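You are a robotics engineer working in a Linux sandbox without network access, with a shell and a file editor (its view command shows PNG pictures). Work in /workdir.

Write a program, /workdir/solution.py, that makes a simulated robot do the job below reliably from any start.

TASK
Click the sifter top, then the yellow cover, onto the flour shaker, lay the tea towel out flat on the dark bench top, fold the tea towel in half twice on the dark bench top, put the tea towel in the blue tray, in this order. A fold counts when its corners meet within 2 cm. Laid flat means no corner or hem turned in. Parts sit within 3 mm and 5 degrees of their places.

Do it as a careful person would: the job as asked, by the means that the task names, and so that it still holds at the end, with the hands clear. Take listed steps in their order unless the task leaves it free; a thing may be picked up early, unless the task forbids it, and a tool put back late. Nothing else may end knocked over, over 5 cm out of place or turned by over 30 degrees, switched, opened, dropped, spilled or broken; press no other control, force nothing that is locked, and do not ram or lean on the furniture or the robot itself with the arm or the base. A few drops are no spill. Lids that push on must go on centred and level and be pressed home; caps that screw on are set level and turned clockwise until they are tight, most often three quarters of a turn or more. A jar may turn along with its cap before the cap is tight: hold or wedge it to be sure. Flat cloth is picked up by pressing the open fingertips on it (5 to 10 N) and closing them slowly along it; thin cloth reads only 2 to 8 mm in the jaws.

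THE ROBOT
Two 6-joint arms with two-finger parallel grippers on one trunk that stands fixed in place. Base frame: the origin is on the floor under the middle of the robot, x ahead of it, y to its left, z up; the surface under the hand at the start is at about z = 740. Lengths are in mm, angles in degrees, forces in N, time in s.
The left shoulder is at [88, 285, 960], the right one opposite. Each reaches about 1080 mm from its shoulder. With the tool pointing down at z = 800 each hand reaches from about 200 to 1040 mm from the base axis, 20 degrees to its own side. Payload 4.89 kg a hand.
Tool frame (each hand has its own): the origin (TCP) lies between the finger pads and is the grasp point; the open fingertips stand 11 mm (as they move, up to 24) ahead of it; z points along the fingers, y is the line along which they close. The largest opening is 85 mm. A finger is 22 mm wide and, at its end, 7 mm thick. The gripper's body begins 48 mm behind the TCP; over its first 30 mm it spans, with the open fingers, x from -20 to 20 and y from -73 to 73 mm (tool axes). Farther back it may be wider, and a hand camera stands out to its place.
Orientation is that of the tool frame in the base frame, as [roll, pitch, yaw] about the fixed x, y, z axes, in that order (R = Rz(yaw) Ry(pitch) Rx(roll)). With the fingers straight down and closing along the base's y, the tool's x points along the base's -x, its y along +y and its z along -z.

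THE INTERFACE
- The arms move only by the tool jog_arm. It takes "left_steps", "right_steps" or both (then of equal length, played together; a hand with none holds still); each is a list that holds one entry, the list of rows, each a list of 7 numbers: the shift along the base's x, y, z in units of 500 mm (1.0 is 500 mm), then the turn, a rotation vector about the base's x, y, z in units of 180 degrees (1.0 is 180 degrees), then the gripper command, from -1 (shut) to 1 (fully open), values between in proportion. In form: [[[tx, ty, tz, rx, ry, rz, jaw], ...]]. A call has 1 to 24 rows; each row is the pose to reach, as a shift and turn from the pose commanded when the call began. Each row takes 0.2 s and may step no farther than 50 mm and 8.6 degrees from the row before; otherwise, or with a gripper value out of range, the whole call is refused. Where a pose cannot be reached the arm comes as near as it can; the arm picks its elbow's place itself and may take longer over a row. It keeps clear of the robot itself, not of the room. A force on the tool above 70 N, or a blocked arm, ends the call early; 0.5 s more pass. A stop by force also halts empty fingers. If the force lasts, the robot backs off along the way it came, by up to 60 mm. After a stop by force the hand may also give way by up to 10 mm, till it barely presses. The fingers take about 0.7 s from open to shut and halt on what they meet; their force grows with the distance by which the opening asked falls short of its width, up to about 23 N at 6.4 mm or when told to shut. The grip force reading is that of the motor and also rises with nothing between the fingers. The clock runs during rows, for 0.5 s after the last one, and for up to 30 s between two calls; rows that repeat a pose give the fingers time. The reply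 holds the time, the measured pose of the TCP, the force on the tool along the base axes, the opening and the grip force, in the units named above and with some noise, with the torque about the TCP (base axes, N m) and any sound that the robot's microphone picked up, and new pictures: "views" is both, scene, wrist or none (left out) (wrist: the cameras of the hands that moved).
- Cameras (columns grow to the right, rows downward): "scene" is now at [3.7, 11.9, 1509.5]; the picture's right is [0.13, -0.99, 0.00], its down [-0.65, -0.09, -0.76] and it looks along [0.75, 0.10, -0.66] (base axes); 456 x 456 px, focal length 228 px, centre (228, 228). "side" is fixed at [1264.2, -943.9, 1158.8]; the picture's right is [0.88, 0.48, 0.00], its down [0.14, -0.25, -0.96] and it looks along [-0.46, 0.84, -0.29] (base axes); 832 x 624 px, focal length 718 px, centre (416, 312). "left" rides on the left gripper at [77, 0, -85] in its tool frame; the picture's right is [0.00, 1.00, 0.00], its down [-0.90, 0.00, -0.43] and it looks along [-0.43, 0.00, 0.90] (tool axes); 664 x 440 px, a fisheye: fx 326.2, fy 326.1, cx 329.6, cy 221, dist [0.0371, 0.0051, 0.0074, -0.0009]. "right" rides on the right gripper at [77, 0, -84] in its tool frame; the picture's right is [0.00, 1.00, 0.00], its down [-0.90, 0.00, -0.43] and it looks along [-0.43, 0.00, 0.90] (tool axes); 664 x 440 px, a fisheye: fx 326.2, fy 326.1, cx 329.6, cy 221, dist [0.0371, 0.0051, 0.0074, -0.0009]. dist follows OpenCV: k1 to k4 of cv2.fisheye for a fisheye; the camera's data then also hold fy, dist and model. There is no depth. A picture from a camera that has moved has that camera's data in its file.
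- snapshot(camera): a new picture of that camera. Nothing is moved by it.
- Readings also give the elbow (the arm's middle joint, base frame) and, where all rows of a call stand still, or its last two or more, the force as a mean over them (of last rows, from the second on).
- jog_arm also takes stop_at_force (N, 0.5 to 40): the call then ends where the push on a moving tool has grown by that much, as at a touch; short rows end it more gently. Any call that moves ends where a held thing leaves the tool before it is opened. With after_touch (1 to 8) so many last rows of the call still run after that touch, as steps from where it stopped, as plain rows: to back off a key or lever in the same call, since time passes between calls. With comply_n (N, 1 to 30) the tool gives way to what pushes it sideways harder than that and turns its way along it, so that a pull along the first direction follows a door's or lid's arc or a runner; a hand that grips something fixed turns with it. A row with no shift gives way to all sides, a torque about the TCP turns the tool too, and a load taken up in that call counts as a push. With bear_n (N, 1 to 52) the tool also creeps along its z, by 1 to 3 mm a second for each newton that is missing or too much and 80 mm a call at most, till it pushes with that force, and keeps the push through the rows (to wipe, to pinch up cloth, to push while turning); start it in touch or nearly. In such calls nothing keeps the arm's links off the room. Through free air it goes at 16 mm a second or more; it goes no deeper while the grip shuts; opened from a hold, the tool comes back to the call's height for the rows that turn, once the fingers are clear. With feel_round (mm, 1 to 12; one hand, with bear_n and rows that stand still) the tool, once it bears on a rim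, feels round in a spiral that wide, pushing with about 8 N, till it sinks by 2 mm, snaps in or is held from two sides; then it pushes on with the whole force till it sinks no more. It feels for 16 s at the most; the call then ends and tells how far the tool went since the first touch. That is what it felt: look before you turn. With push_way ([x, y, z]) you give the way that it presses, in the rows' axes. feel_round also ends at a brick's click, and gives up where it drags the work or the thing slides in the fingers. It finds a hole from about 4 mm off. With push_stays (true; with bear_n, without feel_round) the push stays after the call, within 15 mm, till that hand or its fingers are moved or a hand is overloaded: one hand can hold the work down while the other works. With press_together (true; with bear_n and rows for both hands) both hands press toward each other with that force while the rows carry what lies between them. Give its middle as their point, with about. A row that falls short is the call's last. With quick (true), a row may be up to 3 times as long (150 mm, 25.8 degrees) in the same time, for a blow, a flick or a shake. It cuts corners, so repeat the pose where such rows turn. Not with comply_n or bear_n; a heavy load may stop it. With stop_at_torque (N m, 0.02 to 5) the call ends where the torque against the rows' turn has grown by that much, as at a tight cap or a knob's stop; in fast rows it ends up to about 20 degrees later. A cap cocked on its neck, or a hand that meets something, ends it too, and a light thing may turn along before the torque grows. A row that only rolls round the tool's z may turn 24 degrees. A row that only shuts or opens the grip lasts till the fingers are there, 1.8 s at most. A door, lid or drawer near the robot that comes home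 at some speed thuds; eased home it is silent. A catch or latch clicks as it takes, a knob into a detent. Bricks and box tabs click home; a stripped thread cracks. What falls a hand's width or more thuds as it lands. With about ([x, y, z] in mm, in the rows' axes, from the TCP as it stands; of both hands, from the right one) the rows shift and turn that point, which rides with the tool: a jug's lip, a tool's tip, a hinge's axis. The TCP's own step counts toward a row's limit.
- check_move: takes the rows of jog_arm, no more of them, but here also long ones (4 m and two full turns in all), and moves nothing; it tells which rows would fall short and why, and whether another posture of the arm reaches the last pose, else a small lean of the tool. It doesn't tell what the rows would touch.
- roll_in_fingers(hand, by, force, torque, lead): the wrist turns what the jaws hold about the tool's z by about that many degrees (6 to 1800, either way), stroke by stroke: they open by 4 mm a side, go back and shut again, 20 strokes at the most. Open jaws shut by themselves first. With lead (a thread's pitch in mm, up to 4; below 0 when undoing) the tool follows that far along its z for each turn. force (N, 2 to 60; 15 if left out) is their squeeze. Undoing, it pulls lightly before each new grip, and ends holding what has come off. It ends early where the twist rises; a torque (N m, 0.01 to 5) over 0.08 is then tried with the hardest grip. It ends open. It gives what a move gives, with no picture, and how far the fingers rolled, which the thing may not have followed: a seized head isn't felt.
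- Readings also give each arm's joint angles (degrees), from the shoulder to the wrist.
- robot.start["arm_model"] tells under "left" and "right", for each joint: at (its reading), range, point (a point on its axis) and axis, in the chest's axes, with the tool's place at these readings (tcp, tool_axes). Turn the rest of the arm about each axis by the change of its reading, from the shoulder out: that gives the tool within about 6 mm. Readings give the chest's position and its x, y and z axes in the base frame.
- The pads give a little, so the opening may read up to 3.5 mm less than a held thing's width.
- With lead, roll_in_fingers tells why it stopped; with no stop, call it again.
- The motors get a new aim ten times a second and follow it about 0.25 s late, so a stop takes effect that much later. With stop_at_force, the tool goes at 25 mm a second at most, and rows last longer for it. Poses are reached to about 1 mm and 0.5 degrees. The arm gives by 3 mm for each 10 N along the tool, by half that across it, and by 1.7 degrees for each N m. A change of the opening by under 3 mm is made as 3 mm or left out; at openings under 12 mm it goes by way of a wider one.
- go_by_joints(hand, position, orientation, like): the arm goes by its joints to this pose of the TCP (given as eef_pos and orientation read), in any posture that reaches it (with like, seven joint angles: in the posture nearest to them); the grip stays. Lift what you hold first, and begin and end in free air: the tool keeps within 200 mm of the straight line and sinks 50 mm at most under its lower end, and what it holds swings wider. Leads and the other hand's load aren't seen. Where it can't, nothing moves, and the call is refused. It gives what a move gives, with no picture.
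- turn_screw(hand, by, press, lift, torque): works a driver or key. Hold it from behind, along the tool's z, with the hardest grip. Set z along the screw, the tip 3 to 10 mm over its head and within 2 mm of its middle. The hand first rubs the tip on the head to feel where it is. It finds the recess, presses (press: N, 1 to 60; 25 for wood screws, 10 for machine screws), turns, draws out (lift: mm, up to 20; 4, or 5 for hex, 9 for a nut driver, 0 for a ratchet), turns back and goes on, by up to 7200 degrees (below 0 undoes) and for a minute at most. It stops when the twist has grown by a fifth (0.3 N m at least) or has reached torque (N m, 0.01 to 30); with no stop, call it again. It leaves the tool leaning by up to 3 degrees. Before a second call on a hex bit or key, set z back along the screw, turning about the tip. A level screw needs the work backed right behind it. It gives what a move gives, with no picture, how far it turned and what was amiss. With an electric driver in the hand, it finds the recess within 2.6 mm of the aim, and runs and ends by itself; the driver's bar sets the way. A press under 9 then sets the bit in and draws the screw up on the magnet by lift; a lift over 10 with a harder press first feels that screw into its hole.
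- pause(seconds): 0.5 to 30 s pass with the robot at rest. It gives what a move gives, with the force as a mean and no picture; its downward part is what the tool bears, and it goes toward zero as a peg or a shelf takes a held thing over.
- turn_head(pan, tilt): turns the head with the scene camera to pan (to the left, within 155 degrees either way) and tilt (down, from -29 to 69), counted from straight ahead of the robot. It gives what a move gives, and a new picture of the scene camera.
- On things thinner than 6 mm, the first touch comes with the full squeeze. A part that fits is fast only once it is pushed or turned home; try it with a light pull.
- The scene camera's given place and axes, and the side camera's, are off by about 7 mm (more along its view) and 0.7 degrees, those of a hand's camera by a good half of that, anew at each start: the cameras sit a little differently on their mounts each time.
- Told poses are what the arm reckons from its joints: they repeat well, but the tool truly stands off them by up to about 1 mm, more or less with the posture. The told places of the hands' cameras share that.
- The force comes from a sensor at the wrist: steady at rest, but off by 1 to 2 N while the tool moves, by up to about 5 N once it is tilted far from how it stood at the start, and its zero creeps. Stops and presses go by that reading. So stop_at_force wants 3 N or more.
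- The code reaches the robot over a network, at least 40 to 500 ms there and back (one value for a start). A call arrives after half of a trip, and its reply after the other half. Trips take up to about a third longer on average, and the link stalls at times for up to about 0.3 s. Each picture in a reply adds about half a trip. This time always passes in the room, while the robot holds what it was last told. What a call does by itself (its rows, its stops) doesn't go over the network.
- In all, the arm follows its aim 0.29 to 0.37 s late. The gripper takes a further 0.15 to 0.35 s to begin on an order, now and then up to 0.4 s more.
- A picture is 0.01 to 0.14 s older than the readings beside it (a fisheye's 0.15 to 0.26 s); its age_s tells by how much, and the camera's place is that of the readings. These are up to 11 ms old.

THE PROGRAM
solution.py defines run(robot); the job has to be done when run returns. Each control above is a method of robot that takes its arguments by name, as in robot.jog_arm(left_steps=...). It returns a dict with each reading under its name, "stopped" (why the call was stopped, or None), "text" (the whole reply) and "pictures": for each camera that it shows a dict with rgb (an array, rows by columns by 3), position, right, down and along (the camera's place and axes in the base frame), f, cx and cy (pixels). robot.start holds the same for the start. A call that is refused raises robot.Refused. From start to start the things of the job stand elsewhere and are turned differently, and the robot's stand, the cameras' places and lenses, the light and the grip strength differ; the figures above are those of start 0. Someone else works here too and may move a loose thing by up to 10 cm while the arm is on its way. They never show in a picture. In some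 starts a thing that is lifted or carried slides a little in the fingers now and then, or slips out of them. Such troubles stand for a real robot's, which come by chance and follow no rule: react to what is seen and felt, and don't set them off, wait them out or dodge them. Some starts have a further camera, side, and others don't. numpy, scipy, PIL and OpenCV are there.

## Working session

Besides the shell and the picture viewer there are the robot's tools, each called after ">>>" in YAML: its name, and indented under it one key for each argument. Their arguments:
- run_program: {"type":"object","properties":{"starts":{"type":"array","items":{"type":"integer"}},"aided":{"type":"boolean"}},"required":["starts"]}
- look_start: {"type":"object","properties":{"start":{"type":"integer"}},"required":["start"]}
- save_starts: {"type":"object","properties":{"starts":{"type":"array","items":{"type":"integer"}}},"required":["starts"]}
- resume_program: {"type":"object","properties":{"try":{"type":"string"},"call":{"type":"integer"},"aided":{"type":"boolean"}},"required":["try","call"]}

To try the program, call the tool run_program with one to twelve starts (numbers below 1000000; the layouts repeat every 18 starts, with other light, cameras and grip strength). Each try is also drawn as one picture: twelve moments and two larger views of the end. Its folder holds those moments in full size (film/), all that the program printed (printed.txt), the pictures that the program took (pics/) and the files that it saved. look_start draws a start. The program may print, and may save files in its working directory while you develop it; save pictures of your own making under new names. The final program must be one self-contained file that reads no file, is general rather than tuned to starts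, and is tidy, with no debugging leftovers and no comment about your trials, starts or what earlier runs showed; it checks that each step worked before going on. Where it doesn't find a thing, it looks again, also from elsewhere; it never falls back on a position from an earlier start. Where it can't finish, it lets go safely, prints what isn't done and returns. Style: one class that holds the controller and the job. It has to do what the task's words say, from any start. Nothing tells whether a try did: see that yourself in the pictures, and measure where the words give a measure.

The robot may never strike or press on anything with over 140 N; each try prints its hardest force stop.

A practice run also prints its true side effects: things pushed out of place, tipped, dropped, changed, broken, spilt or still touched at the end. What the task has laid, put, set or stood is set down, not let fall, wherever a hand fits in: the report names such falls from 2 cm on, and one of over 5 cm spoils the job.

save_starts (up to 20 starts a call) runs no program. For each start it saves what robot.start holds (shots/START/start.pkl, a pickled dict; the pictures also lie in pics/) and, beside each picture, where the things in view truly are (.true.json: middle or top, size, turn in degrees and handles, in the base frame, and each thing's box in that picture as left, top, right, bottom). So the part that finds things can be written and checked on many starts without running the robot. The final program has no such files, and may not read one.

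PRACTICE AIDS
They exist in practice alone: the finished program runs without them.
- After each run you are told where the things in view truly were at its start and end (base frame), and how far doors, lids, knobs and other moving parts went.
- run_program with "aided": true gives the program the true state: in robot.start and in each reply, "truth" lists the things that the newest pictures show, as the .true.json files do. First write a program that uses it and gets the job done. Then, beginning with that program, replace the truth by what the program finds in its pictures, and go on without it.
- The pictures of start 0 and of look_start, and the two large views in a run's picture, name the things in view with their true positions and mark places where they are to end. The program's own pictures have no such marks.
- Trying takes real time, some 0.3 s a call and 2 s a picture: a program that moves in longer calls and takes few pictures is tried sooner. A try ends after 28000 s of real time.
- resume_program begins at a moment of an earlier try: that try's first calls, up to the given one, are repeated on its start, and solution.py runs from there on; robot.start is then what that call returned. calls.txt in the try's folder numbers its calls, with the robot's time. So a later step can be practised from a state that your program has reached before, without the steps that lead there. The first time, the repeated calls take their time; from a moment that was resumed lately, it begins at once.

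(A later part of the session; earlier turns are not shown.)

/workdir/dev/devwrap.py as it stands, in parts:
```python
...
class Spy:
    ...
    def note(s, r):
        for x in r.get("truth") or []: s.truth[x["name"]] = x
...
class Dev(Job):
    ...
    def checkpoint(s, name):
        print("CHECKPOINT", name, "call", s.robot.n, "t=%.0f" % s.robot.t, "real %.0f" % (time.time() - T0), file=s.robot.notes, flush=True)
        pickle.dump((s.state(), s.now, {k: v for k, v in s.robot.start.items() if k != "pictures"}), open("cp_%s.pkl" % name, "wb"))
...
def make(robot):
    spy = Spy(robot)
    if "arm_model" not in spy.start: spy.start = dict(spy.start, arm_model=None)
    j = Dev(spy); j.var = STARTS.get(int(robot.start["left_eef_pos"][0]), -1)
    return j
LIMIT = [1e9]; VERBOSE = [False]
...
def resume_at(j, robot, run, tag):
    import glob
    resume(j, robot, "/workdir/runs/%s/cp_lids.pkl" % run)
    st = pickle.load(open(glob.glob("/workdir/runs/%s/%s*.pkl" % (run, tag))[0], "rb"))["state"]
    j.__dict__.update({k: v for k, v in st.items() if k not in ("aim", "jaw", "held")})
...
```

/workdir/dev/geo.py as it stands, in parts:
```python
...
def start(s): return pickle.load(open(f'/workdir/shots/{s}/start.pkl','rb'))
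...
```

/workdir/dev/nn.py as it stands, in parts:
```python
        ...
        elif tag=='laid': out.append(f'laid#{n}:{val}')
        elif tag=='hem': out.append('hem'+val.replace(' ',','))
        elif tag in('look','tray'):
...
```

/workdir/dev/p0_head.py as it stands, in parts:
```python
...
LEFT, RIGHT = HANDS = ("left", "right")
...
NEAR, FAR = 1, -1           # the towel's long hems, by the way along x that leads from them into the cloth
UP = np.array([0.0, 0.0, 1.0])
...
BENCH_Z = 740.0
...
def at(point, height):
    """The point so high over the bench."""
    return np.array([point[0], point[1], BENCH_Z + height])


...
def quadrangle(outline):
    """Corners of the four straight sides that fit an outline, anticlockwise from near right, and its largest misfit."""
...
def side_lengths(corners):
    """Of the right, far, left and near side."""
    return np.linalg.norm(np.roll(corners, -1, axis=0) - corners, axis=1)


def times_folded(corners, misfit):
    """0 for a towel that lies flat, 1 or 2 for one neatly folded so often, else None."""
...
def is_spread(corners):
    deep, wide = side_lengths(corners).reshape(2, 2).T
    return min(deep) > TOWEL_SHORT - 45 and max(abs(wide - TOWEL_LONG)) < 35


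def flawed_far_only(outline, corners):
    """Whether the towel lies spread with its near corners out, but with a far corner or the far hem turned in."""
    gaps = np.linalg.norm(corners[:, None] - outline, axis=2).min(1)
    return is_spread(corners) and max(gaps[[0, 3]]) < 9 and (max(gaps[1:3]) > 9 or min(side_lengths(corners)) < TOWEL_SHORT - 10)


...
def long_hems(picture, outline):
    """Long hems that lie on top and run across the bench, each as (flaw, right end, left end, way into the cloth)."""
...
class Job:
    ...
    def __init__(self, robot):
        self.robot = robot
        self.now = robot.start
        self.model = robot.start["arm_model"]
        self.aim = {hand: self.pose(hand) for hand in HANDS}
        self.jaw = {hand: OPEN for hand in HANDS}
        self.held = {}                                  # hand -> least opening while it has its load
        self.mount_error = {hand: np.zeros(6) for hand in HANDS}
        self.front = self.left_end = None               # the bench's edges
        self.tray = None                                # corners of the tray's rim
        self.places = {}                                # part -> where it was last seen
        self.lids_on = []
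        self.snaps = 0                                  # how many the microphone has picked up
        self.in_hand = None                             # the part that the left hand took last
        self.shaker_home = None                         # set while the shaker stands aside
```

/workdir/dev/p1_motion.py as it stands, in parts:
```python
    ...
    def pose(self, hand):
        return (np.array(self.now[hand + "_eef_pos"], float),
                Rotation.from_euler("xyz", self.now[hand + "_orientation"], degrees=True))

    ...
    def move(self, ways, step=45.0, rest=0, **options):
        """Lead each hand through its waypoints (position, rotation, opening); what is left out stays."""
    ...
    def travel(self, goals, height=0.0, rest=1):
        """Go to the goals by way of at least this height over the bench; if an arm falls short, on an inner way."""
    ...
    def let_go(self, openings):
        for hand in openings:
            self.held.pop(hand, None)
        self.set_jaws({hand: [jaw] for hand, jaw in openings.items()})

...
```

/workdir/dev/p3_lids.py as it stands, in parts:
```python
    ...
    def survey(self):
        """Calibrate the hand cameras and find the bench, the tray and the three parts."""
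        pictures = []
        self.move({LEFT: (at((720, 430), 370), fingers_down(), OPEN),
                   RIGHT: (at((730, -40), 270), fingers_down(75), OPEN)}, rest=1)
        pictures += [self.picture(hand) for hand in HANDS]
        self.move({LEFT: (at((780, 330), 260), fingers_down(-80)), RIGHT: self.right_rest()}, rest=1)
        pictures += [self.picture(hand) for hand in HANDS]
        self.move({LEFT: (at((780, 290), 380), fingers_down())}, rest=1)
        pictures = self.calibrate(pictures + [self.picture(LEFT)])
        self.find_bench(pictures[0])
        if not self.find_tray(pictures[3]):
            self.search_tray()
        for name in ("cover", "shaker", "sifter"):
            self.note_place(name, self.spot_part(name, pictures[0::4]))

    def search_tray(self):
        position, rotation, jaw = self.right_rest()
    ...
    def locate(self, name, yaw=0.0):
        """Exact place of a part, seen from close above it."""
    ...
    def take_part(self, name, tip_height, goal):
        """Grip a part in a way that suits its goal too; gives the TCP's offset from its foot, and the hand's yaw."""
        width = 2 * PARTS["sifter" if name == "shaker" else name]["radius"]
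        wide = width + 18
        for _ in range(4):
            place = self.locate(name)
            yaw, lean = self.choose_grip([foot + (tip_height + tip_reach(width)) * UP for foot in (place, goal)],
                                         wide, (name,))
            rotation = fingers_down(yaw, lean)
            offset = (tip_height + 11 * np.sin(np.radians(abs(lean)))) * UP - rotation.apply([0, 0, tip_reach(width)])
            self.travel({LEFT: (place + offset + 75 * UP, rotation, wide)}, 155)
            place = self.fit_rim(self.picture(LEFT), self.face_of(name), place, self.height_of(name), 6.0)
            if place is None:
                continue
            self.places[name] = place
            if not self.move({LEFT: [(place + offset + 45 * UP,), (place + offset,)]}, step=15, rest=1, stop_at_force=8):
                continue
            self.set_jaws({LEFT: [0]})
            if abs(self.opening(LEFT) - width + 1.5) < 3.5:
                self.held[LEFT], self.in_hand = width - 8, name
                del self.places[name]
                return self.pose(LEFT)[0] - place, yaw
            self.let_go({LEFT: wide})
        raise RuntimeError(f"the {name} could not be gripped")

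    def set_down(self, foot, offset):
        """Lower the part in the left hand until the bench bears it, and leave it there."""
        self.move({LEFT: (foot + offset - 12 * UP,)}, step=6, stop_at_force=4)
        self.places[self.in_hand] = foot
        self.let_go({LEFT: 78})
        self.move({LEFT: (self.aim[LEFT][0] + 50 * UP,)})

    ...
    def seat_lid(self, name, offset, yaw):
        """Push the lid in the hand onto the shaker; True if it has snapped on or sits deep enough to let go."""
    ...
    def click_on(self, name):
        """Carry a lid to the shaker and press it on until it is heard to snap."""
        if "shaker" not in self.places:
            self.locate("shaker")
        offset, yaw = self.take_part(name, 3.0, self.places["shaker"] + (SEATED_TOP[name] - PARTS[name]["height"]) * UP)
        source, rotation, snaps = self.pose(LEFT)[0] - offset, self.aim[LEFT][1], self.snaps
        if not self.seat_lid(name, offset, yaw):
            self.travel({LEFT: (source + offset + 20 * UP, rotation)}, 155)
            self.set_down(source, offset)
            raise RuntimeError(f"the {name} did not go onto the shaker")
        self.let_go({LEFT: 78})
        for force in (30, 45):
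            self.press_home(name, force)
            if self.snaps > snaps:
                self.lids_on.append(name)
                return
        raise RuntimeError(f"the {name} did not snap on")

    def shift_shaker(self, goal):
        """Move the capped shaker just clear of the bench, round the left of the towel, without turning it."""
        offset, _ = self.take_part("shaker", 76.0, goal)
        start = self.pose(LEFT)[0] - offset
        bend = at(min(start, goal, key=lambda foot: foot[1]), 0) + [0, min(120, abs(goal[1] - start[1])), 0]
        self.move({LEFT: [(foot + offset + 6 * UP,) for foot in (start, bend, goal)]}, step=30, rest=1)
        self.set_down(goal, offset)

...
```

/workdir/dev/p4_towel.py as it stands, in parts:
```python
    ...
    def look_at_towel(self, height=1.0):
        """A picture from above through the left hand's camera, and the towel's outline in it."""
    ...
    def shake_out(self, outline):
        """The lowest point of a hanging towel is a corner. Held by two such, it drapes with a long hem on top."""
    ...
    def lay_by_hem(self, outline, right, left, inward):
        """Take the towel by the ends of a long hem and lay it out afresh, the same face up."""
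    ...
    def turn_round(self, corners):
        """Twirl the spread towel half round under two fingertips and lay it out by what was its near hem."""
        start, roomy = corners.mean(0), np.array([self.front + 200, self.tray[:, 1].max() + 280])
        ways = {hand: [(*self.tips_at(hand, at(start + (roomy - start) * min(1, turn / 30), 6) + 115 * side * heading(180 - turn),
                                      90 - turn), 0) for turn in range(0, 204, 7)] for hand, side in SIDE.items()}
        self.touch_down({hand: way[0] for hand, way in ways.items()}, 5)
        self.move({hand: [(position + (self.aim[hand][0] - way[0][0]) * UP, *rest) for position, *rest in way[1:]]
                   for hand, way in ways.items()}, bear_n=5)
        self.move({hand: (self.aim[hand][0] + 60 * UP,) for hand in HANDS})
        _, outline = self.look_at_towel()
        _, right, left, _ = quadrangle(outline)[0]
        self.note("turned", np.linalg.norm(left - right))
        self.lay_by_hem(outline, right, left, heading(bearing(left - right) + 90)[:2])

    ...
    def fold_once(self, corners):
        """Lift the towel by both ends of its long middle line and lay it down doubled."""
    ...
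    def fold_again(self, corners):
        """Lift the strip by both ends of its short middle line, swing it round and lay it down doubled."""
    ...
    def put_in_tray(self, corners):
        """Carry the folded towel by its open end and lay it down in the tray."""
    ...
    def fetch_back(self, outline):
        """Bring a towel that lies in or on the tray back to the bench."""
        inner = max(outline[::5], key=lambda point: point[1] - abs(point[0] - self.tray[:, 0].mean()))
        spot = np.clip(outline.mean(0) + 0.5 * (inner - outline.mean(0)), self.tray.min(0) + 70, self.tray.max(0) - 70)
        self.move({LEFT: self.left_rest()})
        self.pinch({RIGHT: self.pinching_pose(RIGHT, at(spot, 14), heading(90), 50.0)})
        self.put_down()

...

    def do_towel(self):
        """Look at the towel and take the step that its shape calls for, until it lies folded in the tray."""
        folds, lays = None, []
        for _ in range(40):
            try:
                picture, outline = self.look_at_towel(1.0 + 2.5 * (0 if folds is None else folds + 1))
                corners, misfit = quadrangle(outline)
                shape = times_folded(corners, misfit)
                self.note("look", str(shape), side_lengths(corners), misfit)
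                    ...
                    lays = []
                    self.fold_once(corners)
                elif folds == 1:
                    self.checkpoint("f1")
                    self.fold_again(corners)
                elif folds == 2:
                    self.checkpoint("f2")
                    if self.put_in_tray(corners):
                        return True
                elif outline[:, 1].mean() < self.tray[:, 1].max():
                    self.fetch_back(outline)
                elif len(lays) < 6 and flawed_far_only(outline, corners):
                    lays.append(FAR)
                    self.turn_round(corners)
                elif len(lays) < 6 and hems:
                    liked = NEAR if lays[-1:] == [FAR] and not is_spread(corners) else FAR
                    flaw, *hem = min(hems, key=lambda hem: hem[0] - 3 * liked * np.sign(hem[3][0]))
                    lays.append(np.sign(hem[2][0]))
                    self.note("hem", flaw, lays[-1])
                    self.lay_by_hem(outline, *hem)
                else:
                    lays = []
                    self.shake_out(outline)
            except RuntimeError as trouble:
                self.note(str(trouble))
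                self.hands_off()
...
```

```bash
cd /workdir/dev; sed -i 's/for turn in range(0, 204, 7)/for turn in range(0, 197, 7)/' p4_towel.py; cat > p5_job.py <<'P'
    # ---------------------------------------------------------------- the job

    def let_part_go(self):
        """Set down on the bench a part that is still held, and take the left hand up."""
        if LEFT in self.held:
            foot, offset = self.taken_from
            self.travel({LEFT: (foot + offset + 20 * UP, self.aim[LEFT][1])}, 155)
            self.set_down(foot, offset)
        self.let_go({LEFT: 78})
        self.move({LEFT: (at(self.aim[LEFT][0], max(155, self.aim[LEFT][0][2] - BENCH_Z)),)})

    def persist(self, step, recover, tries):
        """Run a step until it gives True, getting the hands free after each mishap."""
        for _ in range(tries):
            try:
                if step():
                    return True
            except (RuntimeError, self.robot.Refused) as trouble:
                print("Trying again:", trouble)
                self.note(str(trouble))
                try:
                    recover()
                except (RuntimeError, self.robot.Refused) as trouble:
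                    print("While letting go:", trouble)
        return False

    def work(self):
        stages = [("survey the bench", self.survey, self.let_part_go, 3),
                  ("click the sifter top on", lambda: self.click_on("sifter"), self.let_part_go, 5),
                  ("click the cover on", lambda: self.click_on("cover"), self.let_part_go, 5),
                  ("make room for the towel", self.clear_bench, self.let_part_go, 4),
                  ("lay out, fold and put away the towel", self.work_on_towel, self.hands_off, 45),
                  ("stand the shaker back", self.return_shaker, self.let_part_go, 3)]
        for index, (_, step, recover, tries) in enumerate(stages):
            if not self.persist(step, recover, tries):
                print("Not done:", "; ".join(stage[0] for stage in stages[index:]))
                return
            self.checkpoint("stage%d" % index)
        self.move({LEFT: (at(self.aim[LEFT][0], 200),)})
        print("Done.")


P
python3 - <<'P'
s=open('p4_towel.py').read()
a=s.index("    def do_towel"); 
s=s[:a]+'''    def work_on_towel(self):
        """Look at the towel and take the one step that its shape calls for; True once it lies folded in the tray."""
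        picture, outline = self.look_at_towel(1.0 + 2.5 * (0 if self.folds is None else self.folds + 1))
        corners, misfit = quadrangle(outline)
        shape = times_folded(corners, misfit)
        self.note("look", str(shape), side_lengths(corners), misfit)
        in_order = shape == 0 or self.folds is not None and shape in (self.folds, self.folds + 1)
        self.folds = shape if in_order else None
        hems = long_hems(picture, outline)
        if self.folds == 0:
            self.checkpoint("flat")
            self.lays = []
            self.fold_once(corners)
        elif self.folds == 1:
            self.checkpoint("f1")
            self.fold_again(corners)
        elif self.folds == 2:
            self.checkpoint("f2")
            return self.put_in_tray(corners)
        elif outline[:, 1].mean() < self.tray[:, 1].max():
            self.fetch_back(outline)
        elif len(self.lays) < 6 and flawed_far_only(outline, corners):
            self.lays.append(FAR)
            self.turn_round(corners)
        elif len(self.lays) < 6 and hems:
            liked = NEAR if self.lays[-1:] == [FAR] and not is_spread(corners) else FAR
            flaw, right, left, inward = min(hems, key=lambda hem: hem[0] - 3 * liked * np.sign(hem[3][0]))
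            self.lays.append(np.sign(inward[0]))
            self.note("hem", flaw, self.lays[-1])
            self.lay_by_hem(outline, right, left, inward)
        else:
            self.lays = []
            self.shake_out(outline)
        return False

'''
open('p4_towel.py','w').write(s)
s=open('p0_head.py').read()
s=s.replace('''        self.shaker_home = None ''','''        self.taken_from = None                          # its place then, and the TCP's offset from its foot
        self.shaker_home = None ''')
s=s.rstrip('\n')+'''
        self.folds = None                               # how often the towel is folded since it lay flat
        self.lays = []                                  # hems by which it was laid since it was shaken out

'''
open('p0_head.py','w').write(s)
s=open('p3_lids.py').read()
s=s.replace('''pictures[0::4]))
''','''pictures[0::4]))
        return True
''')
s=s.replace('''                del self.places[name]
                return self.pose(LEFT)[0] - place, yaw
''','''                self.taken_from = self.places.pop(name), self.pose(LEFT)[0] - place
                return self.pose(LEFT)[0] - place, yaw
''')
s=s.replace('''        source, rotation, snaps = self.pose(LEFT)[0] - offset, self.aim[LEFT][1], self.snaps
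        if not self.seat_lid(name, offset, yaw):
            self.travel({LEFT: (source + offset + 20 * UP, rotation)}, 155)
            self.set_down(source, offset)
''','''        snaps = self.snaps
        if not self.seat_lid(name, offset, yaw):
''')
s=s.replace('''                self.lids_on.append(name)
                return
''','''                self.lids_on.append(name)
                return True
''')
s=s.rstrip('\n')+'''
        return True

    def return_shaker(self):
        if self.shaker_home is not None and np.linalg.norm(self.locate("shaker") - self.shaker_home) > 15:
            self.shift_shaker(self.shaker_home)
            return False
        return True

'''
open('p3_lids.py','w').write(s)
s=open('devwrap.py').read()
s=s.replace('    j = Dev(spy); j.var','    j = Dev(spy); j.cams = tuple(c for c in ("side",) if c in (robot.start.get("pictures") or {"side": 0})); j.var')
open('devwrap.py','w').write(s)
P
cat > r2.py <<'P'
def run(robot):
    j = make(robot)
    LIMIT[0] = 540
    try:
        j.work()
        j.checkpoint("end")
    except TimeoutError: pass
    except Exception:
        print(traceback.format_exc()[-400:], file=j.robot.notes, flush=True)
P
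sed -i 's/cp_lids.pkl" % run)/cp_%s.pkl" % (run, "lids" if run < "030" else "stage3"))/' devwrap.py
./mk.sh p0_head.py p1_motion.py p2_vision.py p3_lids.py p4_towel.py p5_job.py devwrap.py r2.py; python3 fake.py; tail -22 p3_lids.py; tail -22 p0_head.py; python3 -m pyflakes ../solution.py 2>&1 | head
```

```text
ok
013_start0 -70.0
True
013_start2 -0.08497923242452998
True
        """Move the capped shaker just clear of the bench, round the left of the towel, without turning it."""
        offset, _ = self.take_part("shaker", 76.0, goal)
        start = self.pose(LEFT)[0] - offset
        bend = at(min(start, goal, key=lambda foot: foot[1]), 0) + [0, min(120, abs(goal[1] - start[1])), 0]
        self.move({LEFT: [(foot + offset + 6 * UP,) for foot in (start, bend, goal)]}, step=30, rest=1)
        self.set_down(goal, offset)

    def clear_bench(self):
        """Stand the shaker aside if it is where the towel needs room."""
        place = self.locate("shaker")
        if place[0] < 830 or place[1] < self.towel_side() + 570:
            if self.shaker_home is None:
                self.shaker_home = place
            self.shift_shaker(at((self.front + 350, self.left_end - 125), 0))
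        return True

    def return_shaker(self):
        if self.shaker_home is not None and np.linalg.norm(self.locate("shaker") - self.shaker_home) > 15:
            self.shift_shaker(self.shaker_home)
            return False
        return True

class Job:
    """The controller and the job. A step that goes wrong raises RuntimeError and is tried afresh."""

    def __init__(self, robot):
        self.robot = robot
        self.now = robot.start
        self.model = robot.start["arm_model"]
        self.aim = {hand: self.pose(hand) for hand in HANDS}
        self.jaw = {hand: OPEN for hand in HANDS}
        self.held = {}                                  # hand -> least opening while it has its load
        self.mount_error = {hand: np.zeros(6) for hand in HANDS}
        self.front = self.left_end = None               # the bench's edges
        self.tray = None                                # corners of the tray's rim
        self.places = {}                                # part -> where it was last seen
        self.lids_on = []
        self.snaps = 0                                  # how many the microphone has picked up
        self.in_hand = None                             # the part that the left hand took last
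        self.taken_from = None                          # its place then, and the TCP's offset from its foot
        self.shaker_home = None                         # set while the shaker stands aside
        self.folds = None                               # how often the towel is folded since it lay flat
        self.lays = []                                  # hems by which it was laid since it was shaken out

python3.13: No module named pyflakes
```

```bash
cd /workdir/dev; python3 - <<'P'
s=open('p4_towel.py').read()
s=s.replace('''        elif outline[:, 1].mean() < self.tray[:, 1].max():
            self.fetch_back(outline)
''','')
s=s.replace('''        if self.folds == 0:
            self.checkpoint("flat")''','''        if outline[:, 1].mean() < self.tray[:, 1].max():
            self.fetch_back(outline)
        elif self.folds == 0:
            self.checkpoint("flat")''')
open('p4_towel.py','w').write(s)
s=open('p3_lids.py').read()
s=s.replace('''        pictures = []
        self.move({LEFT: (at((720, 430)''','''        pictures, self.mount_error = [], {hand: np.zeros(6) for hand in HANDS}
        self.move({LEFT: (at((720, 430)''')
open('p3_lids.py','w').write(s)
s=open('nn.py').read()
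s=s.replace("        elif tag=='hem'","        elif tag=='stretch':\n            if int(val.split()[0])>8: out.append('str'+val.replace(' ',',').replace('False','-').replace('True','taut'))\n        elif tag=='turned': out.append(f'TURN#{n}:{val}')\n        elif tag=='slack': out.append('slack')\n        elif tag=='hem'")
open('nn.py','w').write(s)
P
./mk.sh p0_head.py p1_motion.py p2_vision.py p3_lids.py p4_towel.py p5_job.py devwrap.py r2.py
```

```text
ok
```

>>> run_program:
  starts: [19,21,22,23,25,27,30,31,32,33,34,35]
  aided: true

```text
start 19: the program ran to its end; ended at 562 s after 271 calls; force stops 0; side effects: none; picture: runs/038_start19/film.png
truly, at the start (base frame, mm): flour shaker middle [832.0, 403.0, 784.0], turned 114.0 degrees; sifter top middle [700.0, 624.0, 751.0], turned -149.0 degrees; shaker cover middle [743.0, 432.0, 747.0], turned -81.0 degrees; tea towel middle [831.0, 167.0, 761.0], its own corners [[798.0, 281.0, 741.0], [764.0, 195.0, 741.0], [935.0, 71.0, 741.0], [820.0, 113.0, 773.0]], 19% lying open; dark bench top top [885.0, 100.0, 740.0], turned -90.0 degrees; linen tray top [780.0, -245.0, 744.0], turned -90.0 degrees
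truly, at the end (base frame, mm): flour shaker middle [833.0, 403.0, 784.0], turned 115.0 degrees; sifter top middle [833.0, 403.0, 831.0], turned -149.0 degrees; shaker cover middle [833.0, 403.0, 841.0], turned -80.0 degrees; tea towel middle [781.0, -241.0, 747.0], its own corners [[673.0, -167.0, 747.0], [683.0, -162.0, 745.0], [672.0, -176.0, 751.0], [671.0, -175.0, 747.0]], 26% lying open; dark bench top top [885.0, 100.0, 740.0], turned -90.0 degrees; linen tray top [780.0, -245.0, 744.0], turned -90.0 degrees; blue tray middle [780.0, -245.0, 755.0], turned -90.0 degrees
Done.

start 21: the program ran to its end; ended at 177 s after 123 calls; force stops 0; side effects: none; picture: runs/038_start21/film.png
truly, at the start (base frame, mm): flour shaker middle [643.0, 507.0, 784.0], turned -159.0 degrees; sifter top middle [865.0, 368.0, 751.0], turned -104.0 degrees; shaker cover middle [733.0, 479.0, 747.0], turned 155.0 degrees; tea towel middle [923.0, 84.0, 762.0], its own corners [[899.0, 213.0, 743.0], [865.0, 108.0, 741.0], [1016.0, -30.0, 744.0], [959.0, 55.0, 755.0]], 19% lying open; dark bench top top [885.0, 100.0, 740.0], turned -90.0 degrees; linen tray top [780.0, -245.0, 744.0], turned -90.0 degrees; blue tray middle [780.0, -245.0, 755.0], turned -90.0 degrees
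truly, at the end (base frame, mm): flour shaker middle [642.0, 507.0, 784.0], turned -159.0 degrees; sifter top middle [642.0, 507.0, 832.0], turned -97.0 degrees; shaker cover middle [733.0, 479.0, 747.0], turned 155.0 degrees; tea towel middle [923.0, 84.0, 762.0], its own corners [[899.0, 213.0, 743.0], [865.0, 108.0, 741.0], [1016.0, -30.0, 744.0], [959.0, 55.0, 755.0]], 19% lying open; dark bench top top [885.0, 100.0, 740.0], turned -90.0 degrees; linen tray top [780.0, -245.0, 744.0], turned -90.0 degrees; blue tray middle [780.0, -245.0, 755.0], turned -90.0 degrees
Trying again: the left hand lost its load
Trying again: the sifter is not to be seen
Trying again: the sifter is not to be seen
Trying again: the sifter is not to be seen
Trying again: the sifter is not to be seen
Not done: click the sifter top on; click the cover on; make room for the towel; lay out, fold and put away the towel; stand the shaker back

start 22: the program ran to its end; ended at 652 s after 293 calls; force stops 0; side effects: none; picture: runs/038_start22/film.png
truly, at the start (base frame, mm): flour shaker middle [917.0, 555.0, 784.0], turned 132.0 degrees; sifter top middle [867.0, 379.0, 751.0], turned 164.0 degrees; shaker cover middle [649.0, 433.0, 747.0], turned -78.0 degrees; tea towel middle [885.0, 186.0, 762.0], its own corners [[887.0, 308.0, 741.0], [835.0, 232.0, 741.0], [954.0, 75.0, 741.0], [844.0, 107.0, 768.0]], 17% lying open; dark bench top top [885.0, 150.0, 740.0], turned -90.0 degrees; linen tray top [780.0, -195.0, 744.0], turned -90.0 degrees; blue tray middle [780.0, -195.0, 755.0], turned -90.0 degrees
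truly, at the end (base frame, mm): flour shaker middle [919.0, 552.0, 784.0], turned 133.0 degrees; sifter top middle [919.0, 552.0, 832.0], turned 168.0 degrees; shaker cover middle [919.0, 552.0, 842.0], turned -79.0 degrees; tea towel middle [654.0, 157.0, 748.0], its own corners [[656.0, 343.0, 779.0], [649.0, 372.0, 764.0], [781.0, -28.0, 743.0], [566.0, -54.0, 739.0]], 47% lying open; dark bench top top [885.0, 150.0, 740.0], turned -90.0 degrees; linen tray top [780.0, -195.0, 744.0], turned -90.0 degrees; blue tray middle [780.0, -195.0, 755.0], turned -90.0 degrees
Trying again: the jaws caught no cloth

start 23: the program ran to its end; ended at 553 s after 259 calls; force stops 0; side effects: none; picture: runs/038_start23/film.png
truly, at the start (base frame, mm): flour shaker middle [767.0, 394.0, 784.0], turned -124.0 degrees; sifter top middle [719.0, 564.0, 751.0], turned -1.0 degrees; shaker cover middle [632.0, 406.0, 747.0], turned -40.0 degrees; tea towel middle [910.0, 91.0, 760.0], its own corners [[813.0, 184.0, 741.0], [838.0, 86.0, 741.0], [1047.0, 33.0, 741.0], [901.0, 28.0, 750.0]], 20% lying open; dark bench top top [885.0, 100.0, 740.0], turned -90.0 degrees; linen tray top [780.0, -245.0, 744.0], turned -90.0 degrees; blue tray middle [780.0, -245.0, 755.0], turned -90.0 degrees
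truly, at the end (base frame, mm): flour shaker middle [925.0, 571.0, 784.0], turned -124.0 degrees; sifter top middle [924.0, 571.0, 832.0], turned -1.0 degrees; shaker cover middle [924.0, 571.0, 842.0], turned -39.0 degrees; tea towel middle [667.0, 175.0, 745.0], its own corners [[601.0, -53.0, 749.0], [765.0, 70.0, 741.0], [602.0, 434.0, 749.0], [805.0, 273.0, 741.0]], 54% lying open; dark bench top top [885.0, 100.0, 740.0], turned -90.0 degrees; linen tray top [780.0, -245.0, 744.0], turned -90.0 degrees; blue tray middle [780.0, -245.0, 755.0], turned -90.0 degrees

start 25: the program ran to its end; ended at 581 s after 271 calls; force stops 0; side effects: none; picture: runs/038_start25/film.png
truly, at the start (base frame, mm): flour shaker middle [921.0, 410.0, 784.0], turned 164.0 degrees; sifter top middle [775.0, 505.0, 751.0], turned 6.0 degrees; shaker cover middle [672.0, 404.0, 747.0], turned -39.0 degrees; tea towel middle [890.0, 153.0, 762.0], its own corners [[881.0, 279.0, 743.0], [835.0, 191.0, 741.0], [973.0, 38.0, 759.0], [909.0, 105.0, 749.0]], 20% lying open; dark bench top top [885.0, 100.0, 740.0], turned -90.0 degrees; linen tray top [780.0, -245.0, 744.0], turned -90.0 degrees; blue tray middle [780.0, -245.0, 755.0], turned -90.0 degrees
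truly, at the end (base frame, mm): flour shaker middle [927.0, 573.0, 784.0], turned 165.0 degrees; sifter top middle [927.0, 573.0, 831.0], turned 11.0 degrees; shaker cover middle [927.0, 573.0, 841.0], turned -35.0 degrees; tea towel middle [789.0, 172.0, 741.0], its own corners [[901.0, 414.0, 741.0], [604.0, 350.0, 741.0], [680.0, -71.0, 741.0], [984.0, -9.0, 741.0]], 100% lying open; dark bench top top [885.0, 100.0, 740.0], turned -90.0 degrees; linen tray top [780.0, -245.0, 744.0], turned -90.0 degrees; blue tray middle [780.0, -245.0, 755.0], turned -90.0 degrees

start 27: the program ran to its end; ended at 579 s after 274 calls; force stops 0; side effects: none; picture: runs/038_start27/film.png
truly, at the start (base frame, mm): flour shaker middle [853.0, 474.0, 784.0], turned 178.0 degrees; sifter top middle [680.0, 530.0, 751.0], turned -69.0 degrees; shaker cover middle [701.0, 247.0, 747.0], turned 78.0 degrees; tea towel middle [860.0, 67.0, 761.0], its own corners [[828.0, 194.0, 741.0], [804.0, 98.0, 741.0], [955.0, -36.0, 754.0], [839.0, 29.0, 776.0]], 18% lying open; dark bench top top [885.0, 100.0, 740.0], turned -90.0 degrees; linen tray top [780.0, -245.0, 744.0], turned -90.0 degrees; blue tray middle [780.0, -245.0, 755.0], turned -90.0 degrees
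truly, at the end (base frame, mm): flour shaker middle [926.0, 569.0, 784.0], turned 178.0 degrees; sifter top middle [926.0, 569.0, 831.0], turned -69.0 degrees; shaker cover middle [926.0, 569.0, 841.0], turned 78.0 degrees; tea towel middle [681.0, 166.0, 747.0], its own corners [[843.0, 217.0, 741.0], [637.0, 340.0, 756.0], [832.0, 102.0, 744.0], [590.0, -50.0, 741.0]], 52% lying open; dark bench top top [885.0, 100.0, 740.0], turned -90.0 degrees; linen tray top [780.0, -245.0, 744.0], turned -90.0 degrees; blue tray middle [780.0, -245.0, 755.0], turned -90.0 degrees
Trying again: the jaws caught no cloth

start 30: the program ran to its end; ended at 628 s after 278 calls; force stops 0; side effects: none; picture: runs/038_start30/film.png
truly, at the start (base frame, mm): flour shaker middle [890.0, 379.0, 784.0], turned 152.0 degrees; sifter top middle [827.0, 525.0, 751.0], turned -109.0 degrees; shaker cover middle [693.0, 364.0, 747.0], turned 146.0 degrees; tea towel middle [825.0, 143.0, 760.0], its own corners [[795.0, 251.0, 741.0], [774.0, 160.0, 741.0], [936.0, 31.0, 742.0], [824.0, 58.0, 754.0]], 17% lying open; dark bench top top [885.0, 100.0, 740.0], turned -90.0 degrees; linen tray top [780.0, -245.0, 744.0], turned -90.0 degrees
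truly, at the end (base frame, mm): flour shaker middle [924.0, 573.0, 784.0], turned 152.0 degrees; sifter top middle [924.0, 573.0, 831.0], turned -109.0 degrees; shaker cover middle [924.0, 573.0, 841.0], turned 146.0 degrees; tea towel middle [662.0, 96.0, 750.0], its own corners [[583.0, 234.0, 741.0], [790.0, 188.0, 741.0], [618.0, -25.0, 787.0], [671.0, -49.0, 741.0]], 41% lying open; dark bench top top [885.0, 100.0, 740.0], turned -90.0 degrees; linen tray top [780.0, -245.0, 744.0], turned -90.0 degrees; blue tray middle [780.0, -245.0, 755.0], turned -90.0 degrees

start 31: the program ran to its end; ended at 569 s after 242 calls; force stops 0; side effects: none; picture: runs/038_start31/film.png
truly, at the start (base frame, mm): flour shaker middle [899.0, 462.0, 784.0], turned 29.0 degrees; sifter top middle [710.0, 516.0, 751.0], turned -3.0 degrees; shaker cover middle [823.0, 612.0, 747.0], turned -24.0 degrees; tea towel middle [829.0, 247.0, 761.0], its own corners [[829.0, 364.0, 741.0], [812.0, 261.0, 741.0], [906.0, 131.0, 741.0], [835.0, 216.0, 780.0]], 18% lying open; dark bench top top [885.0, 150.0, 740.0], turned -90.0 degrees; linen tray top [780.0, -195.0, 744.0], turned -90.0 degrees
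truly, at the end (base frame, mm): flour shaker middle [924.0, 621.0, 784.0], turned 29.0 degrees; sifter top middle [924.0, 621.0, 831.0], turned -3.0 degrees; shaker cover middle [924.0, 621.0, 841.0], turned -24.0 degrees; tea towel middle [660.0, 178.0, 748.0], its own corners [[582.0, 262.0, 766.0], [604.0, 285.0, 770.0], [813.0, 68.0, 741.0], [644.0, -24.0, 741.0]], 51% lying open; dark bench top top [885.0, 150.0, 740.0], turned -90.0 degrees; linen tray top [780.0, -195.0, 744.0], turned -90.0 degrees; blue tray middle [780.0, -195.0, 755.0], turned -90.0 degrees

start 32: the program ran to its end; ended at 546 s after 208 calls; force stops 0; side effects: none; picture: runs/038_start32/film.png
truly, at the start (base frame, mm): flour shaker middle [816.0, 633.0, 784.0], turned -54.0 degrees; sifter top middle [694.0, 700.0, 751.0], turned 110.0 degrees; shaker cover middle [801.0, 513.0, 747.0], turned -11.0 degrees; tea towel middle [893.0, 191.0, 765.0], its own corners [[886.0, 304.0, 741.0], [838.0, 213.0, 741.0], [978.0, 76.0, 751.0], [871.0, 98.0, 748.0]], 18% lying open; dark bench top top [885.0, 200.0, 740.0], turned -90.0 degrees; linen tray top [780.0, -145.0, 744.0], turned -90.0 degrees; blue tray middle [780.0, -145.0, 755.0], turned -90.0 degrees
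truly, at the end (base frame, mm): flour shaker middle [925.0, 672.0, 784.0], turned -53.0 degrees; sifter top middle [926.0, 672.0, 832.0], turned 113.0 degrees; shaker cover middle [926.0, 672.0, 842.0], turned -11.0 degrees; tea towel middle [662.0, 175.0, 752.0], its own corners [[660.0, 145.0, 768.0], [698.0, 31.0, 749.0], [616.0, -1.0, 747.0], [664.0, 183.0, 741.0]], 28% lying open; dark bench top top [885.0, 200.0, 740.0], turned -90.0 degrees; linen tray top [780.0, -145.0, 744.0], turned -90.0 degrees; blue tray middle [780.0, -145.0, 755.0], turned -90.0 degrees
Trying again: the jaws caught no cloth

start 33: the program ran to its end; ended at 574 s after 261 calls; force stops 0; side effects: none; picture: runs/038_start33/film.png
truly, at the start (base frame, mm): flour shaker middle [708.0, 327.0, 784.0], turned -50.0 degrees; sifter top middle [735.0, 459.0, 751.0], turned 171.0 degrees; shaker cover middle [735.0, 608.0, 747.0], turned -6.0 degrees; tea towel middle [830.0, 204.0, 761.0], its own corners [[818.0, 326.0, 741.0], [769.0, 244.0, 741.0], [903.0, 84.0, 754.0], [823.0, 116.0, 776.0]], 19% lying open; dark bench top top [885.0, 200.0, 740.0], turned -90.0 degrees; linen tray top [780.0, -145.0, 744.0], turned -90.0 degrees
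truly, at the end (base frame, mm): flour shaker middle [926.0, 673.0, 784.0], turned -52.0 degrees; sifter top middle [926.0, 673.0, 831.0], turned 170.0 degrees; shaker cover middle [926.0, 673.0, 841.0], turned -7.0 degrees; tea towel middle [716.0, 200.0, 743.0], its own corners [[615.0, 411.0, 741.0], [860.0, 415.0, 749.0], [868.0, -13.0, 746.0], [579.0, -3.0, 741.0]], 89% lying open; dark bench top top [885.0, 200.0, 740.0], turned -90.0 degrees; linen tray top [780.0, -146.0, 744.0], turned -90.0 degrees; blue tray middle [780.0, -146.0, 755.0], turned -90.0 degrees

start 34: the program ran to its end; ended at 487 s after 205 calls; force stops 0; side effects: none; picture: runs/038_start34/film.png
truly, at the start (base frame, mm): flour shaker middle [841.0, 579.0, 784.0], turned 4.0 degrees; sifter top middle [724.0, 586.0, 751.0], turned 26.0 degrees; shaker cover middle [747.0, 430.0, 747.0], turned -114.0 degrees; tea towel middle [852.0, 237.0, 762.0], its own corners [[812.0, 355.0, 741.0], [788.0, 270.0, 741.0], [962.0, 138.0, 741.0], [823.0, 190.0, 777.0]], 19% lying open; dark bench top top [885.0, 200.0, 740.0], turned -90.0 degrees; linen tray top [780.0, -145.0, 744.0], turned -90.0 degrees; blue tray middle [780.0, -145.0, 755.0], turned -90.0 degrees
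truly, at the end (base frame, mm): flour shaker middle [843.0, 580.0, 784.0], turned 4.0 degrees; sifter top middle [843.0, 580.0, 831.0], turned 26.0 degrees; shaker cover middle [843.0, 580.0, 841.0], turned -114.0 degrees; tea towel middle [780.0, -133.0, 751.0], its own corners [[669.0, -78.0, 747.0], [672.0, -89.0, 750.0], [663.0, -81.0, 751.0], [671.0, -81.0, 752.0]], 26% lying open; dark bench top top [885.0, 200.0, 740.0], turned -90.0 degrees; linen tray top [780.0, -145.0, 744.0], turned -90.0 degrees; blue tray middle [780.0, -145.0, 755.0], turned -90.0 degrees
Done.

start 35: the program ran to its end; ended at 550 s after 260 calls; force stops 0; side effects: none; picture: runs/038_start35/film.png
truly, at the start (base frame, mm): flour shaker middle [752.0, 362.0, 784.0], turned -174.0 degrees; sifter top middle [653.0, 409.0, 751.0], turned 110.0 degrees; shaker cover middle [672.0, 506.0, 747.0], turned -134.0 degrees; tea towel middle [859.0, 151.0, 762.0], its own corners [[792.0, 249.0, 741.0], [802.0, 155.0, 741.0], [988.0, 105.0, 741.0], [855.0, 83.0, 762.0]], 18% lying open; dark bench top top [885.0, 100.0, 740.0], turned -90.0 degrees; linen tray top [780.0, -245.0, 744.0], turned -90.0 degrees; blue tray middle [780.0, -245.0, 755.0], turned -90.0 degrees
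truly, at the end (base frame, mm): flour shaker middle [925.0, 571.0, 784.0], turned -174.0 degrees; sifter top middle [925.0, 571.0, 831.0], turned 109.0 degrees; shaker cover middle [925.0, 571.0, 841.0], turned -134.0 degrees; tea towel middle [712.0, 33.0, 747.0], its own corners [[610.0, 113.0, 743.0], [578.0, 44.0, 748.0], [578.0, 51.0, 741.0], [619.0, 110.0, 741.0]], 28% lying open; dark bench top top [885.0, 100.0, 740.0], turned -90.0 degrees; linen tray top [780.0, -245.0, 744.0], turned -90.0 degrees; blue tray middle [780.0, -245.0, 755.0], turned -90.0 degrees
```

```bash
cd /workdir/dev; python3 nn.py 038
```

```text
19: L#59(.19) slack T#71:395 T#85:376 T#99:409 L#115(.55) hem5,-1 str9,-,382 laid#134:437 L#142(.96 [315,417,309,442] 17 h19 [303 432 316 370]) hem4,-1 str23,taut,370 laid#162:443 L#170(.98 [314,420,314,444] 20 h17 [304 437 315 364]) TURN#179:338 str84,-,374 laid#198:438 L0#206(1 [319,434,315,438] 5 h10 [312 426 313 437]) L1#222(.51 [155,439,158,436] 5 h10 g[3,8,429,431,436,438]) L2#240(.27 [218,153,218,167] 8 h17 g[4,9,11,12,20,22]) TRAY#256(.26 [220,156,225,164] 5 h20 g[4,8,9,11,17,18]) END t=562 r1926
21: !the left hand lost its load#19 !the sifter is not to be seen#43 !the sifter is not to be seen#69 !the sifter is not to be seen#95 !the sifter is not to be seen#121 END t=177 r289
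22: L#49(.17) T#60:425 T#74:405 T#88:423 slack !the jaws caught no cloth#94 L#99(.36) T#111:479 L#127(.56) hem5,-1 str37,taut,360 laid#147:361 L#150(.73) hem14,1 str32,-,383 L#168(.76) hem2,-1 laid#186:435 L0#194(.98 [315,430,315,437] 4 h8 [312 436 314 433]) L1#210(.51 [155,439,157,434] 5 h13 g[5,5,433,437,438,442]) L#228(.29 [248,153,204,207] 37 h30 g[5,23,91,93,103,105]) T#239:340 T#253:367 T#267:377 slack slack L#293(.47)
23: L#59(.20) T#70:391 T#84:481 L#100(.56) hem1,-1 laid#118:416 L#126(.89) hem2,1 L#143(.94 [292,439,283,422] 10 h29 [275 414 292 437]) TURN#152:280 str142,taut,344 laid#173:441 L#181(.87) hem3,1 L#198(.89) TURN#207:241 slack str181,taut,242 laid#228:346 L#231(.64) slack T#243:478 L#259(.54)
25: L#59(.20) T#70:392 T#84:371 T#98:491 L#114(.58) hem2,-1 slack laid#133:440 L#141(.99 [315,434,316,434] 11 h12 [302 427 311 429]) hem3,-1 laid#159:435 L#167(1 [315,438,315,433] 11 h11 [301 426 309 429]) hem4,-1 laid#185:438 L#193(.99 [316,435,317,436] 11 h17 [304 429 302 421]) hem3,-1 laid#211:436 L#219(1 [317,436,316,436] 12 h10 [304 429 311 424]) hem2,-1 laid#237:439 L#245(.99 [315,438,315,438] 12 h10 [306 427 310 424]) hem3,-1 laid#263:438 L#271(1 [314,436,317,434] 11 h11 [303 427 310 431])
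27: L#59(.18) T#69:400 !the jaws caught no cloth#77 L#82(.34) T#94:441 L#110(.51) hem8,-1 str35,taut,351 laid#130:393 L#133(.67) hem10,1 str26,taut,366 L#152(.87) hem4,-1 laid#170:433 L0#178(.98 [316,434,313,434] 6 h9 [313 434 314 429]) L1#194(.51 [156,435,155,433] 5 h10 g[2,3,433,434,436,437]) slack slack L#222(.26) T#232:414 T#245:364 T#258:411 L#274(.52)
30: L#59(.17) T#70:390 T#84:442 L#100(.34) T#111:484 L#127(.42) hem7,-1 str35,-,382 laid#146:436 L#154(.99 [309,433,315,436] 15 h10 [296 414 312 435]) TURN#163:435 laid#181:434 L0#189(.99 [314,435,315,435] 5 h11 [311 434 310 436]) L1#205(.51 [156,436,158,434] 8 h12 g[3,17,424,426,437,439]) L#223(.27 [212,154,245,188] 25 h33 g[15,25,56,68,71,80]) T#234:320 T#248:380 T#262:332 L#278(.41)
31: L#59(.18) slack T#71:424 T#85:399 T#99:416 L#115(.28) T#126:446 L#142(.55) hem3,-1 str22,-,365 laid#161:443 L0#169(.98 [312,430,313,433] 6 h11 [301 433 313 427]) L#185(.50 [150,448,156,430] 14 h16 g[22,26,408,423,432,447]) slack T#197:420 slack T#212:354 T#226:391 L#242(.51)
32: L#59(.18) slack slack T#73:363 T#87:375 T#101:379 !the jaws caught no cloth#106 L#111(.33) T#122:412 T#136:461 L#152(.47) T#163:338 T#177:290 T#191:307 L#208(.28)
33: L#59(.19) T#70:417 T#84:447 L#100(.50) T#111:429 T#125:349 T#139:364 L#155(.54) hem10,-1 str14,-,381 laid#174:77 L#177(.55) hem10,-1 slack laid#196:437 L#204(.96 [298,431,319,434] 21 h22 [250 434 289 401]) TURN#213:320 slack str102,-,385 laid#234:437 L#242(.92 [309,388,312,455] 29 h40 [299 389 276 423]) hem3,1 str18,taut,371 L#261(.89)
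34: L#49(.19) T#60:423 T#74:459 L#90(.59) hem1,-1 laid#108:392 L#111(.78) hem8,1 L#128(.85) hem1,-1 laid#146:433 L0#154(1 [313,437,316,433] 4 h11 [307 430 317 434]) L1#170(.50 [156,440,156,432] 6 h12 g[4,25,418,422,437,441]) L2#188(.26 [219,157,216,159] 4 h19 g[6,14,14,17,18,19]) TRAY#204(.26 [207,153,217,152] 5 h27 g[6,7,8,8,11,12]) END t=487 r1444
35: L#59(.18) T#70:374 T#84:403 T#98:414 L#114(.56) hem8,-1 str55,taut,324 laid#134:226 L#137(.41) hem6,1 slack L#155(.53) hem7,-1 str32,-,382 laid#174:437 L#182(.78) hem1,1 slack L#200(.91 [288,437,299,429] 18 h30 [260 423 251 434]) hem4,-1 laid#218:437 L0#226(1 [316,436,316,439] 6 h10 [316 438 310 432]) L1#242(.50 [157,438,156,434] 4 h11 g[4,6,434,435,438,439]) L#260(.28 [215,161,246,182] 31 h32 g[9,9,69,71,76,78])
```

```bash
cd /workdir/dev; sed -n 10,24p ../runs/038_start21/log.txt | cut -c1-330; for s in 19 34 22 27 30 35; do echo "== $s"; grep -A4 "CHECKPOINT f1" ../runs/038_start$s/notes.txt | cut -c1-200; done; ls ../runs/038_start{19,22,27,30,34,35}/s*.jpg | sed 's/.*038_//' | tr '\n' ' '
```

```text
10 snapshot {'camera': 'left'} locate>picture>picture
11 t=16.8 click_on>take_part>travel {} | l [867.3, 367.0, 836.5] F[0.2, 0.0, -0.3] w78.3 g0.1 
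12 snapshot {'camera': 'left'} take_part>picture>picture
13 t=20.9 <lambda>>click_on>take_part {'stop_at_force': 8} | l [866.8, 368.2, 762.1] F[-0.6, 0.9, 0.1] w78.3 g0.2 
14 t=23.1 click_on>take_part>set_jaws {} | l [866.8, 368.3, 762.3] F[-0.6, 0.5, 0.2] w58.9 g35.5 
15 t=24.4 <lambda>>click_on>seat_lid {} | l [866.7, 368.1, 894.8] F[-0.1, 0.4, -0.4] w58.9 g36.8 
16 t=26.7 seat_lid>locate>travel {} | l [688.5, 504.0, 912.5] F[-0.1, -0.4, -0.1] w58.9 g35.9 
17 snapshot {'camera': 'left'} locate>picture>picture
18 t=28.2 <lambda>>click_on>seat_lid {} | l [645.5, 507.9, 875.8] F[-0.5, -0.5, -0.7] w52.4 g1.8 
19 t=28.7 <lambda>>click_on>seat_lid {'stop_at_force': 5} | l [645.5, 507.6, 874.9] F[-0.8, -0.8, -0.3] w35.0 g2.1 ['stopped in row 1 (left hand): the held thing left the tool; the commanded pose is now the measured one']
20 t=30.9 let_part_go>let_go>set_jaws {} | l [645.5, 507.5, 874.9] F[-0.7, -0.9, -0.1] w77.9 g0.1 
21 t=31.8 persist>let_part_go {} | l [645.7, 508.0, 895.4] F[-0.2, 0.5, -0.2] w77.9 g0.0 
22 t=34.1 locate>search_parts>travel {} | l [740.0, 447.4, 1079.4] F[-0.8, -0.3, 0.9] w77.9 g0.0 
23 snapshot {'camera': 'left'} search_parts>picture>picture
24 t=36.4 locate>search_parts>travel {} | l [740.1, 267.3, 1080.4] F[0.0, 0.1, 0.2] w77.9 g0.1 
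== 19
CHECKPOINT f1 call 222 t=460 real 1407
pinch #227 t477 [32,34] [84,16] 
look #240 t502 2 [218,153,218,167] 8 | open 0.27 top 17 gaps [4, 9, 11, 12, 20, 22]
CHECKPOINT f2 call 240 t=502 real 1703
pinch #249 t520 [40,37] [36,37] 
== 34
CHECKPOINT f1 call 170 t=391 real 1066
pinch #175 t411 [31,25] [53,17] 
look #188 t442 2 [219,157,216,159] 4 | open 0.26 top 19 gaps [6, 14, 14, 17, 18, 19]
CHECKPOINT f2 call 188 t=442 real 1303
pinch #197 t464 [40,28] [25,28] 
== 22
CHECKPOINT f1 call 210 t=442 real 1356
pinch #215 t459 [32,22] [24,18] 
look #228 t486 None [248,153,204,207] 37 | open 0.29 top 30 gaps [5, 23, 91, 93, 103, 105]
pinch #233 t501 [27,22] 
trail #239 t517 340 | open 0.33 top 28
== 27
CHECKPOINT f1 call 194 t=389 real 1143
slack #199 t406 [44,6] 
slack #204 t416 [44,5] 
pinch #209 t426 [44,6] [47,26] 
look #222 t452 None [220,151,214,170] 7 | open 0.26 top 17 gaps [3, 8, 10, 13, 20, 22]
== 30
CHECKPOINT f1 call 205 t=443 real 1280
pinch #210 t466 [29,39] [24,19] 
look #223 t492 None [212,154,245,188] 25 | open 0.27 top 33 gaps [15, 25, 56, 68, 71, 80]
pinch #228 t509 [19,35] 
trail #234 t525 320 | open 0.25 top 43
== 35
CHECKPOINT f1 call 242 t=504 real 1478
pinch #247 t521 [27,44] [24,14] 
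look #260 t550 None [215,161,246,182] 31 | open 0.28 top 32 gaps [9, 9, 69, 71, 76, 78]
start19/s108_hang.jpg start19/s110_down.jpg start19/s126_hang.jpg start19/s129_away.jpg start19/s154_hang.jpg start19/s157_away.jpg start19/s190_hang.jpg start19/s193_away.jpg start19/s215_hang.jpg start19/s217_down.jpg start19/s233_hang.jpg start19/s235_away.jpg start22/s120_hang.jpg start22/s122_down.jpg start22/s139_hang.jpg start22/s142_away.jpg start22/s161_hang.jpg start22/s163_down.jpg start22/s178_hang.jpg start22/s181_away.jpg start22/s203_hang.jpg start22/s205_down.jpg start22/s221_hang.jpg start22/s223_away.jpg start22/s286_hang.jpg start22/s288_down.jpg start27/s103_hang.jpg start27/s105_down.jpg start27/s122_hang.jpg start27/s125_away.jpg start27/s145_hang.jpg start27/s147_down.jpg start27/s162_hang.jpg start27/s165_away.jpg start27/s187_hang.jpg start27/s189_down.jpg start27/s215_hang.jpg start27/s217_away.jpg start27/s267_hang.jpg start27/s269_down.jpg start30/s093_hang.jpg start30/s095_down.jpg start30/s120_hang.jpg start30/s122_down.jpg start30/s138_hang.jpg start30/s141_away.jpg start30/s173_hang.jpg start30/s176_away.jpg start30/s198_hang.jpg start30/s200_down.jpg start30/s216_hang.jpg start30/s218_away.jpg start30/s271_hang.jpg start30/s273_down.jpg start34/s083_hang.jpg start34/s085_down.jpg start34/s100_hang.jpg start34/s103_away.jpg start34/s121_hang.jpg start34/s123_down.jpg start34/s138_hang.jpg start34/s141_away.jpg start34/s163_hang.jpg start34/s165_down.jpg start34/s181_hang.jpg start34/s183_away.jpg start35/s107_hang.jpg start35/s109_down.jpg start35/s126_hang.jpg start35/s129_away.jpg start35/s148_hang.jpg start35/s150_down.jpg start35/s166_hang.jpg start35/s169_away.jpg start35/s193_hang.jpg start35/s195_down.jpg start35/s210_hang.jpg start35/s213_away.jpg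 start35/s235_hang.jpg start35/s237_down.jpg start35/s253_hang.jpg start35/s255_away.jpg 
```

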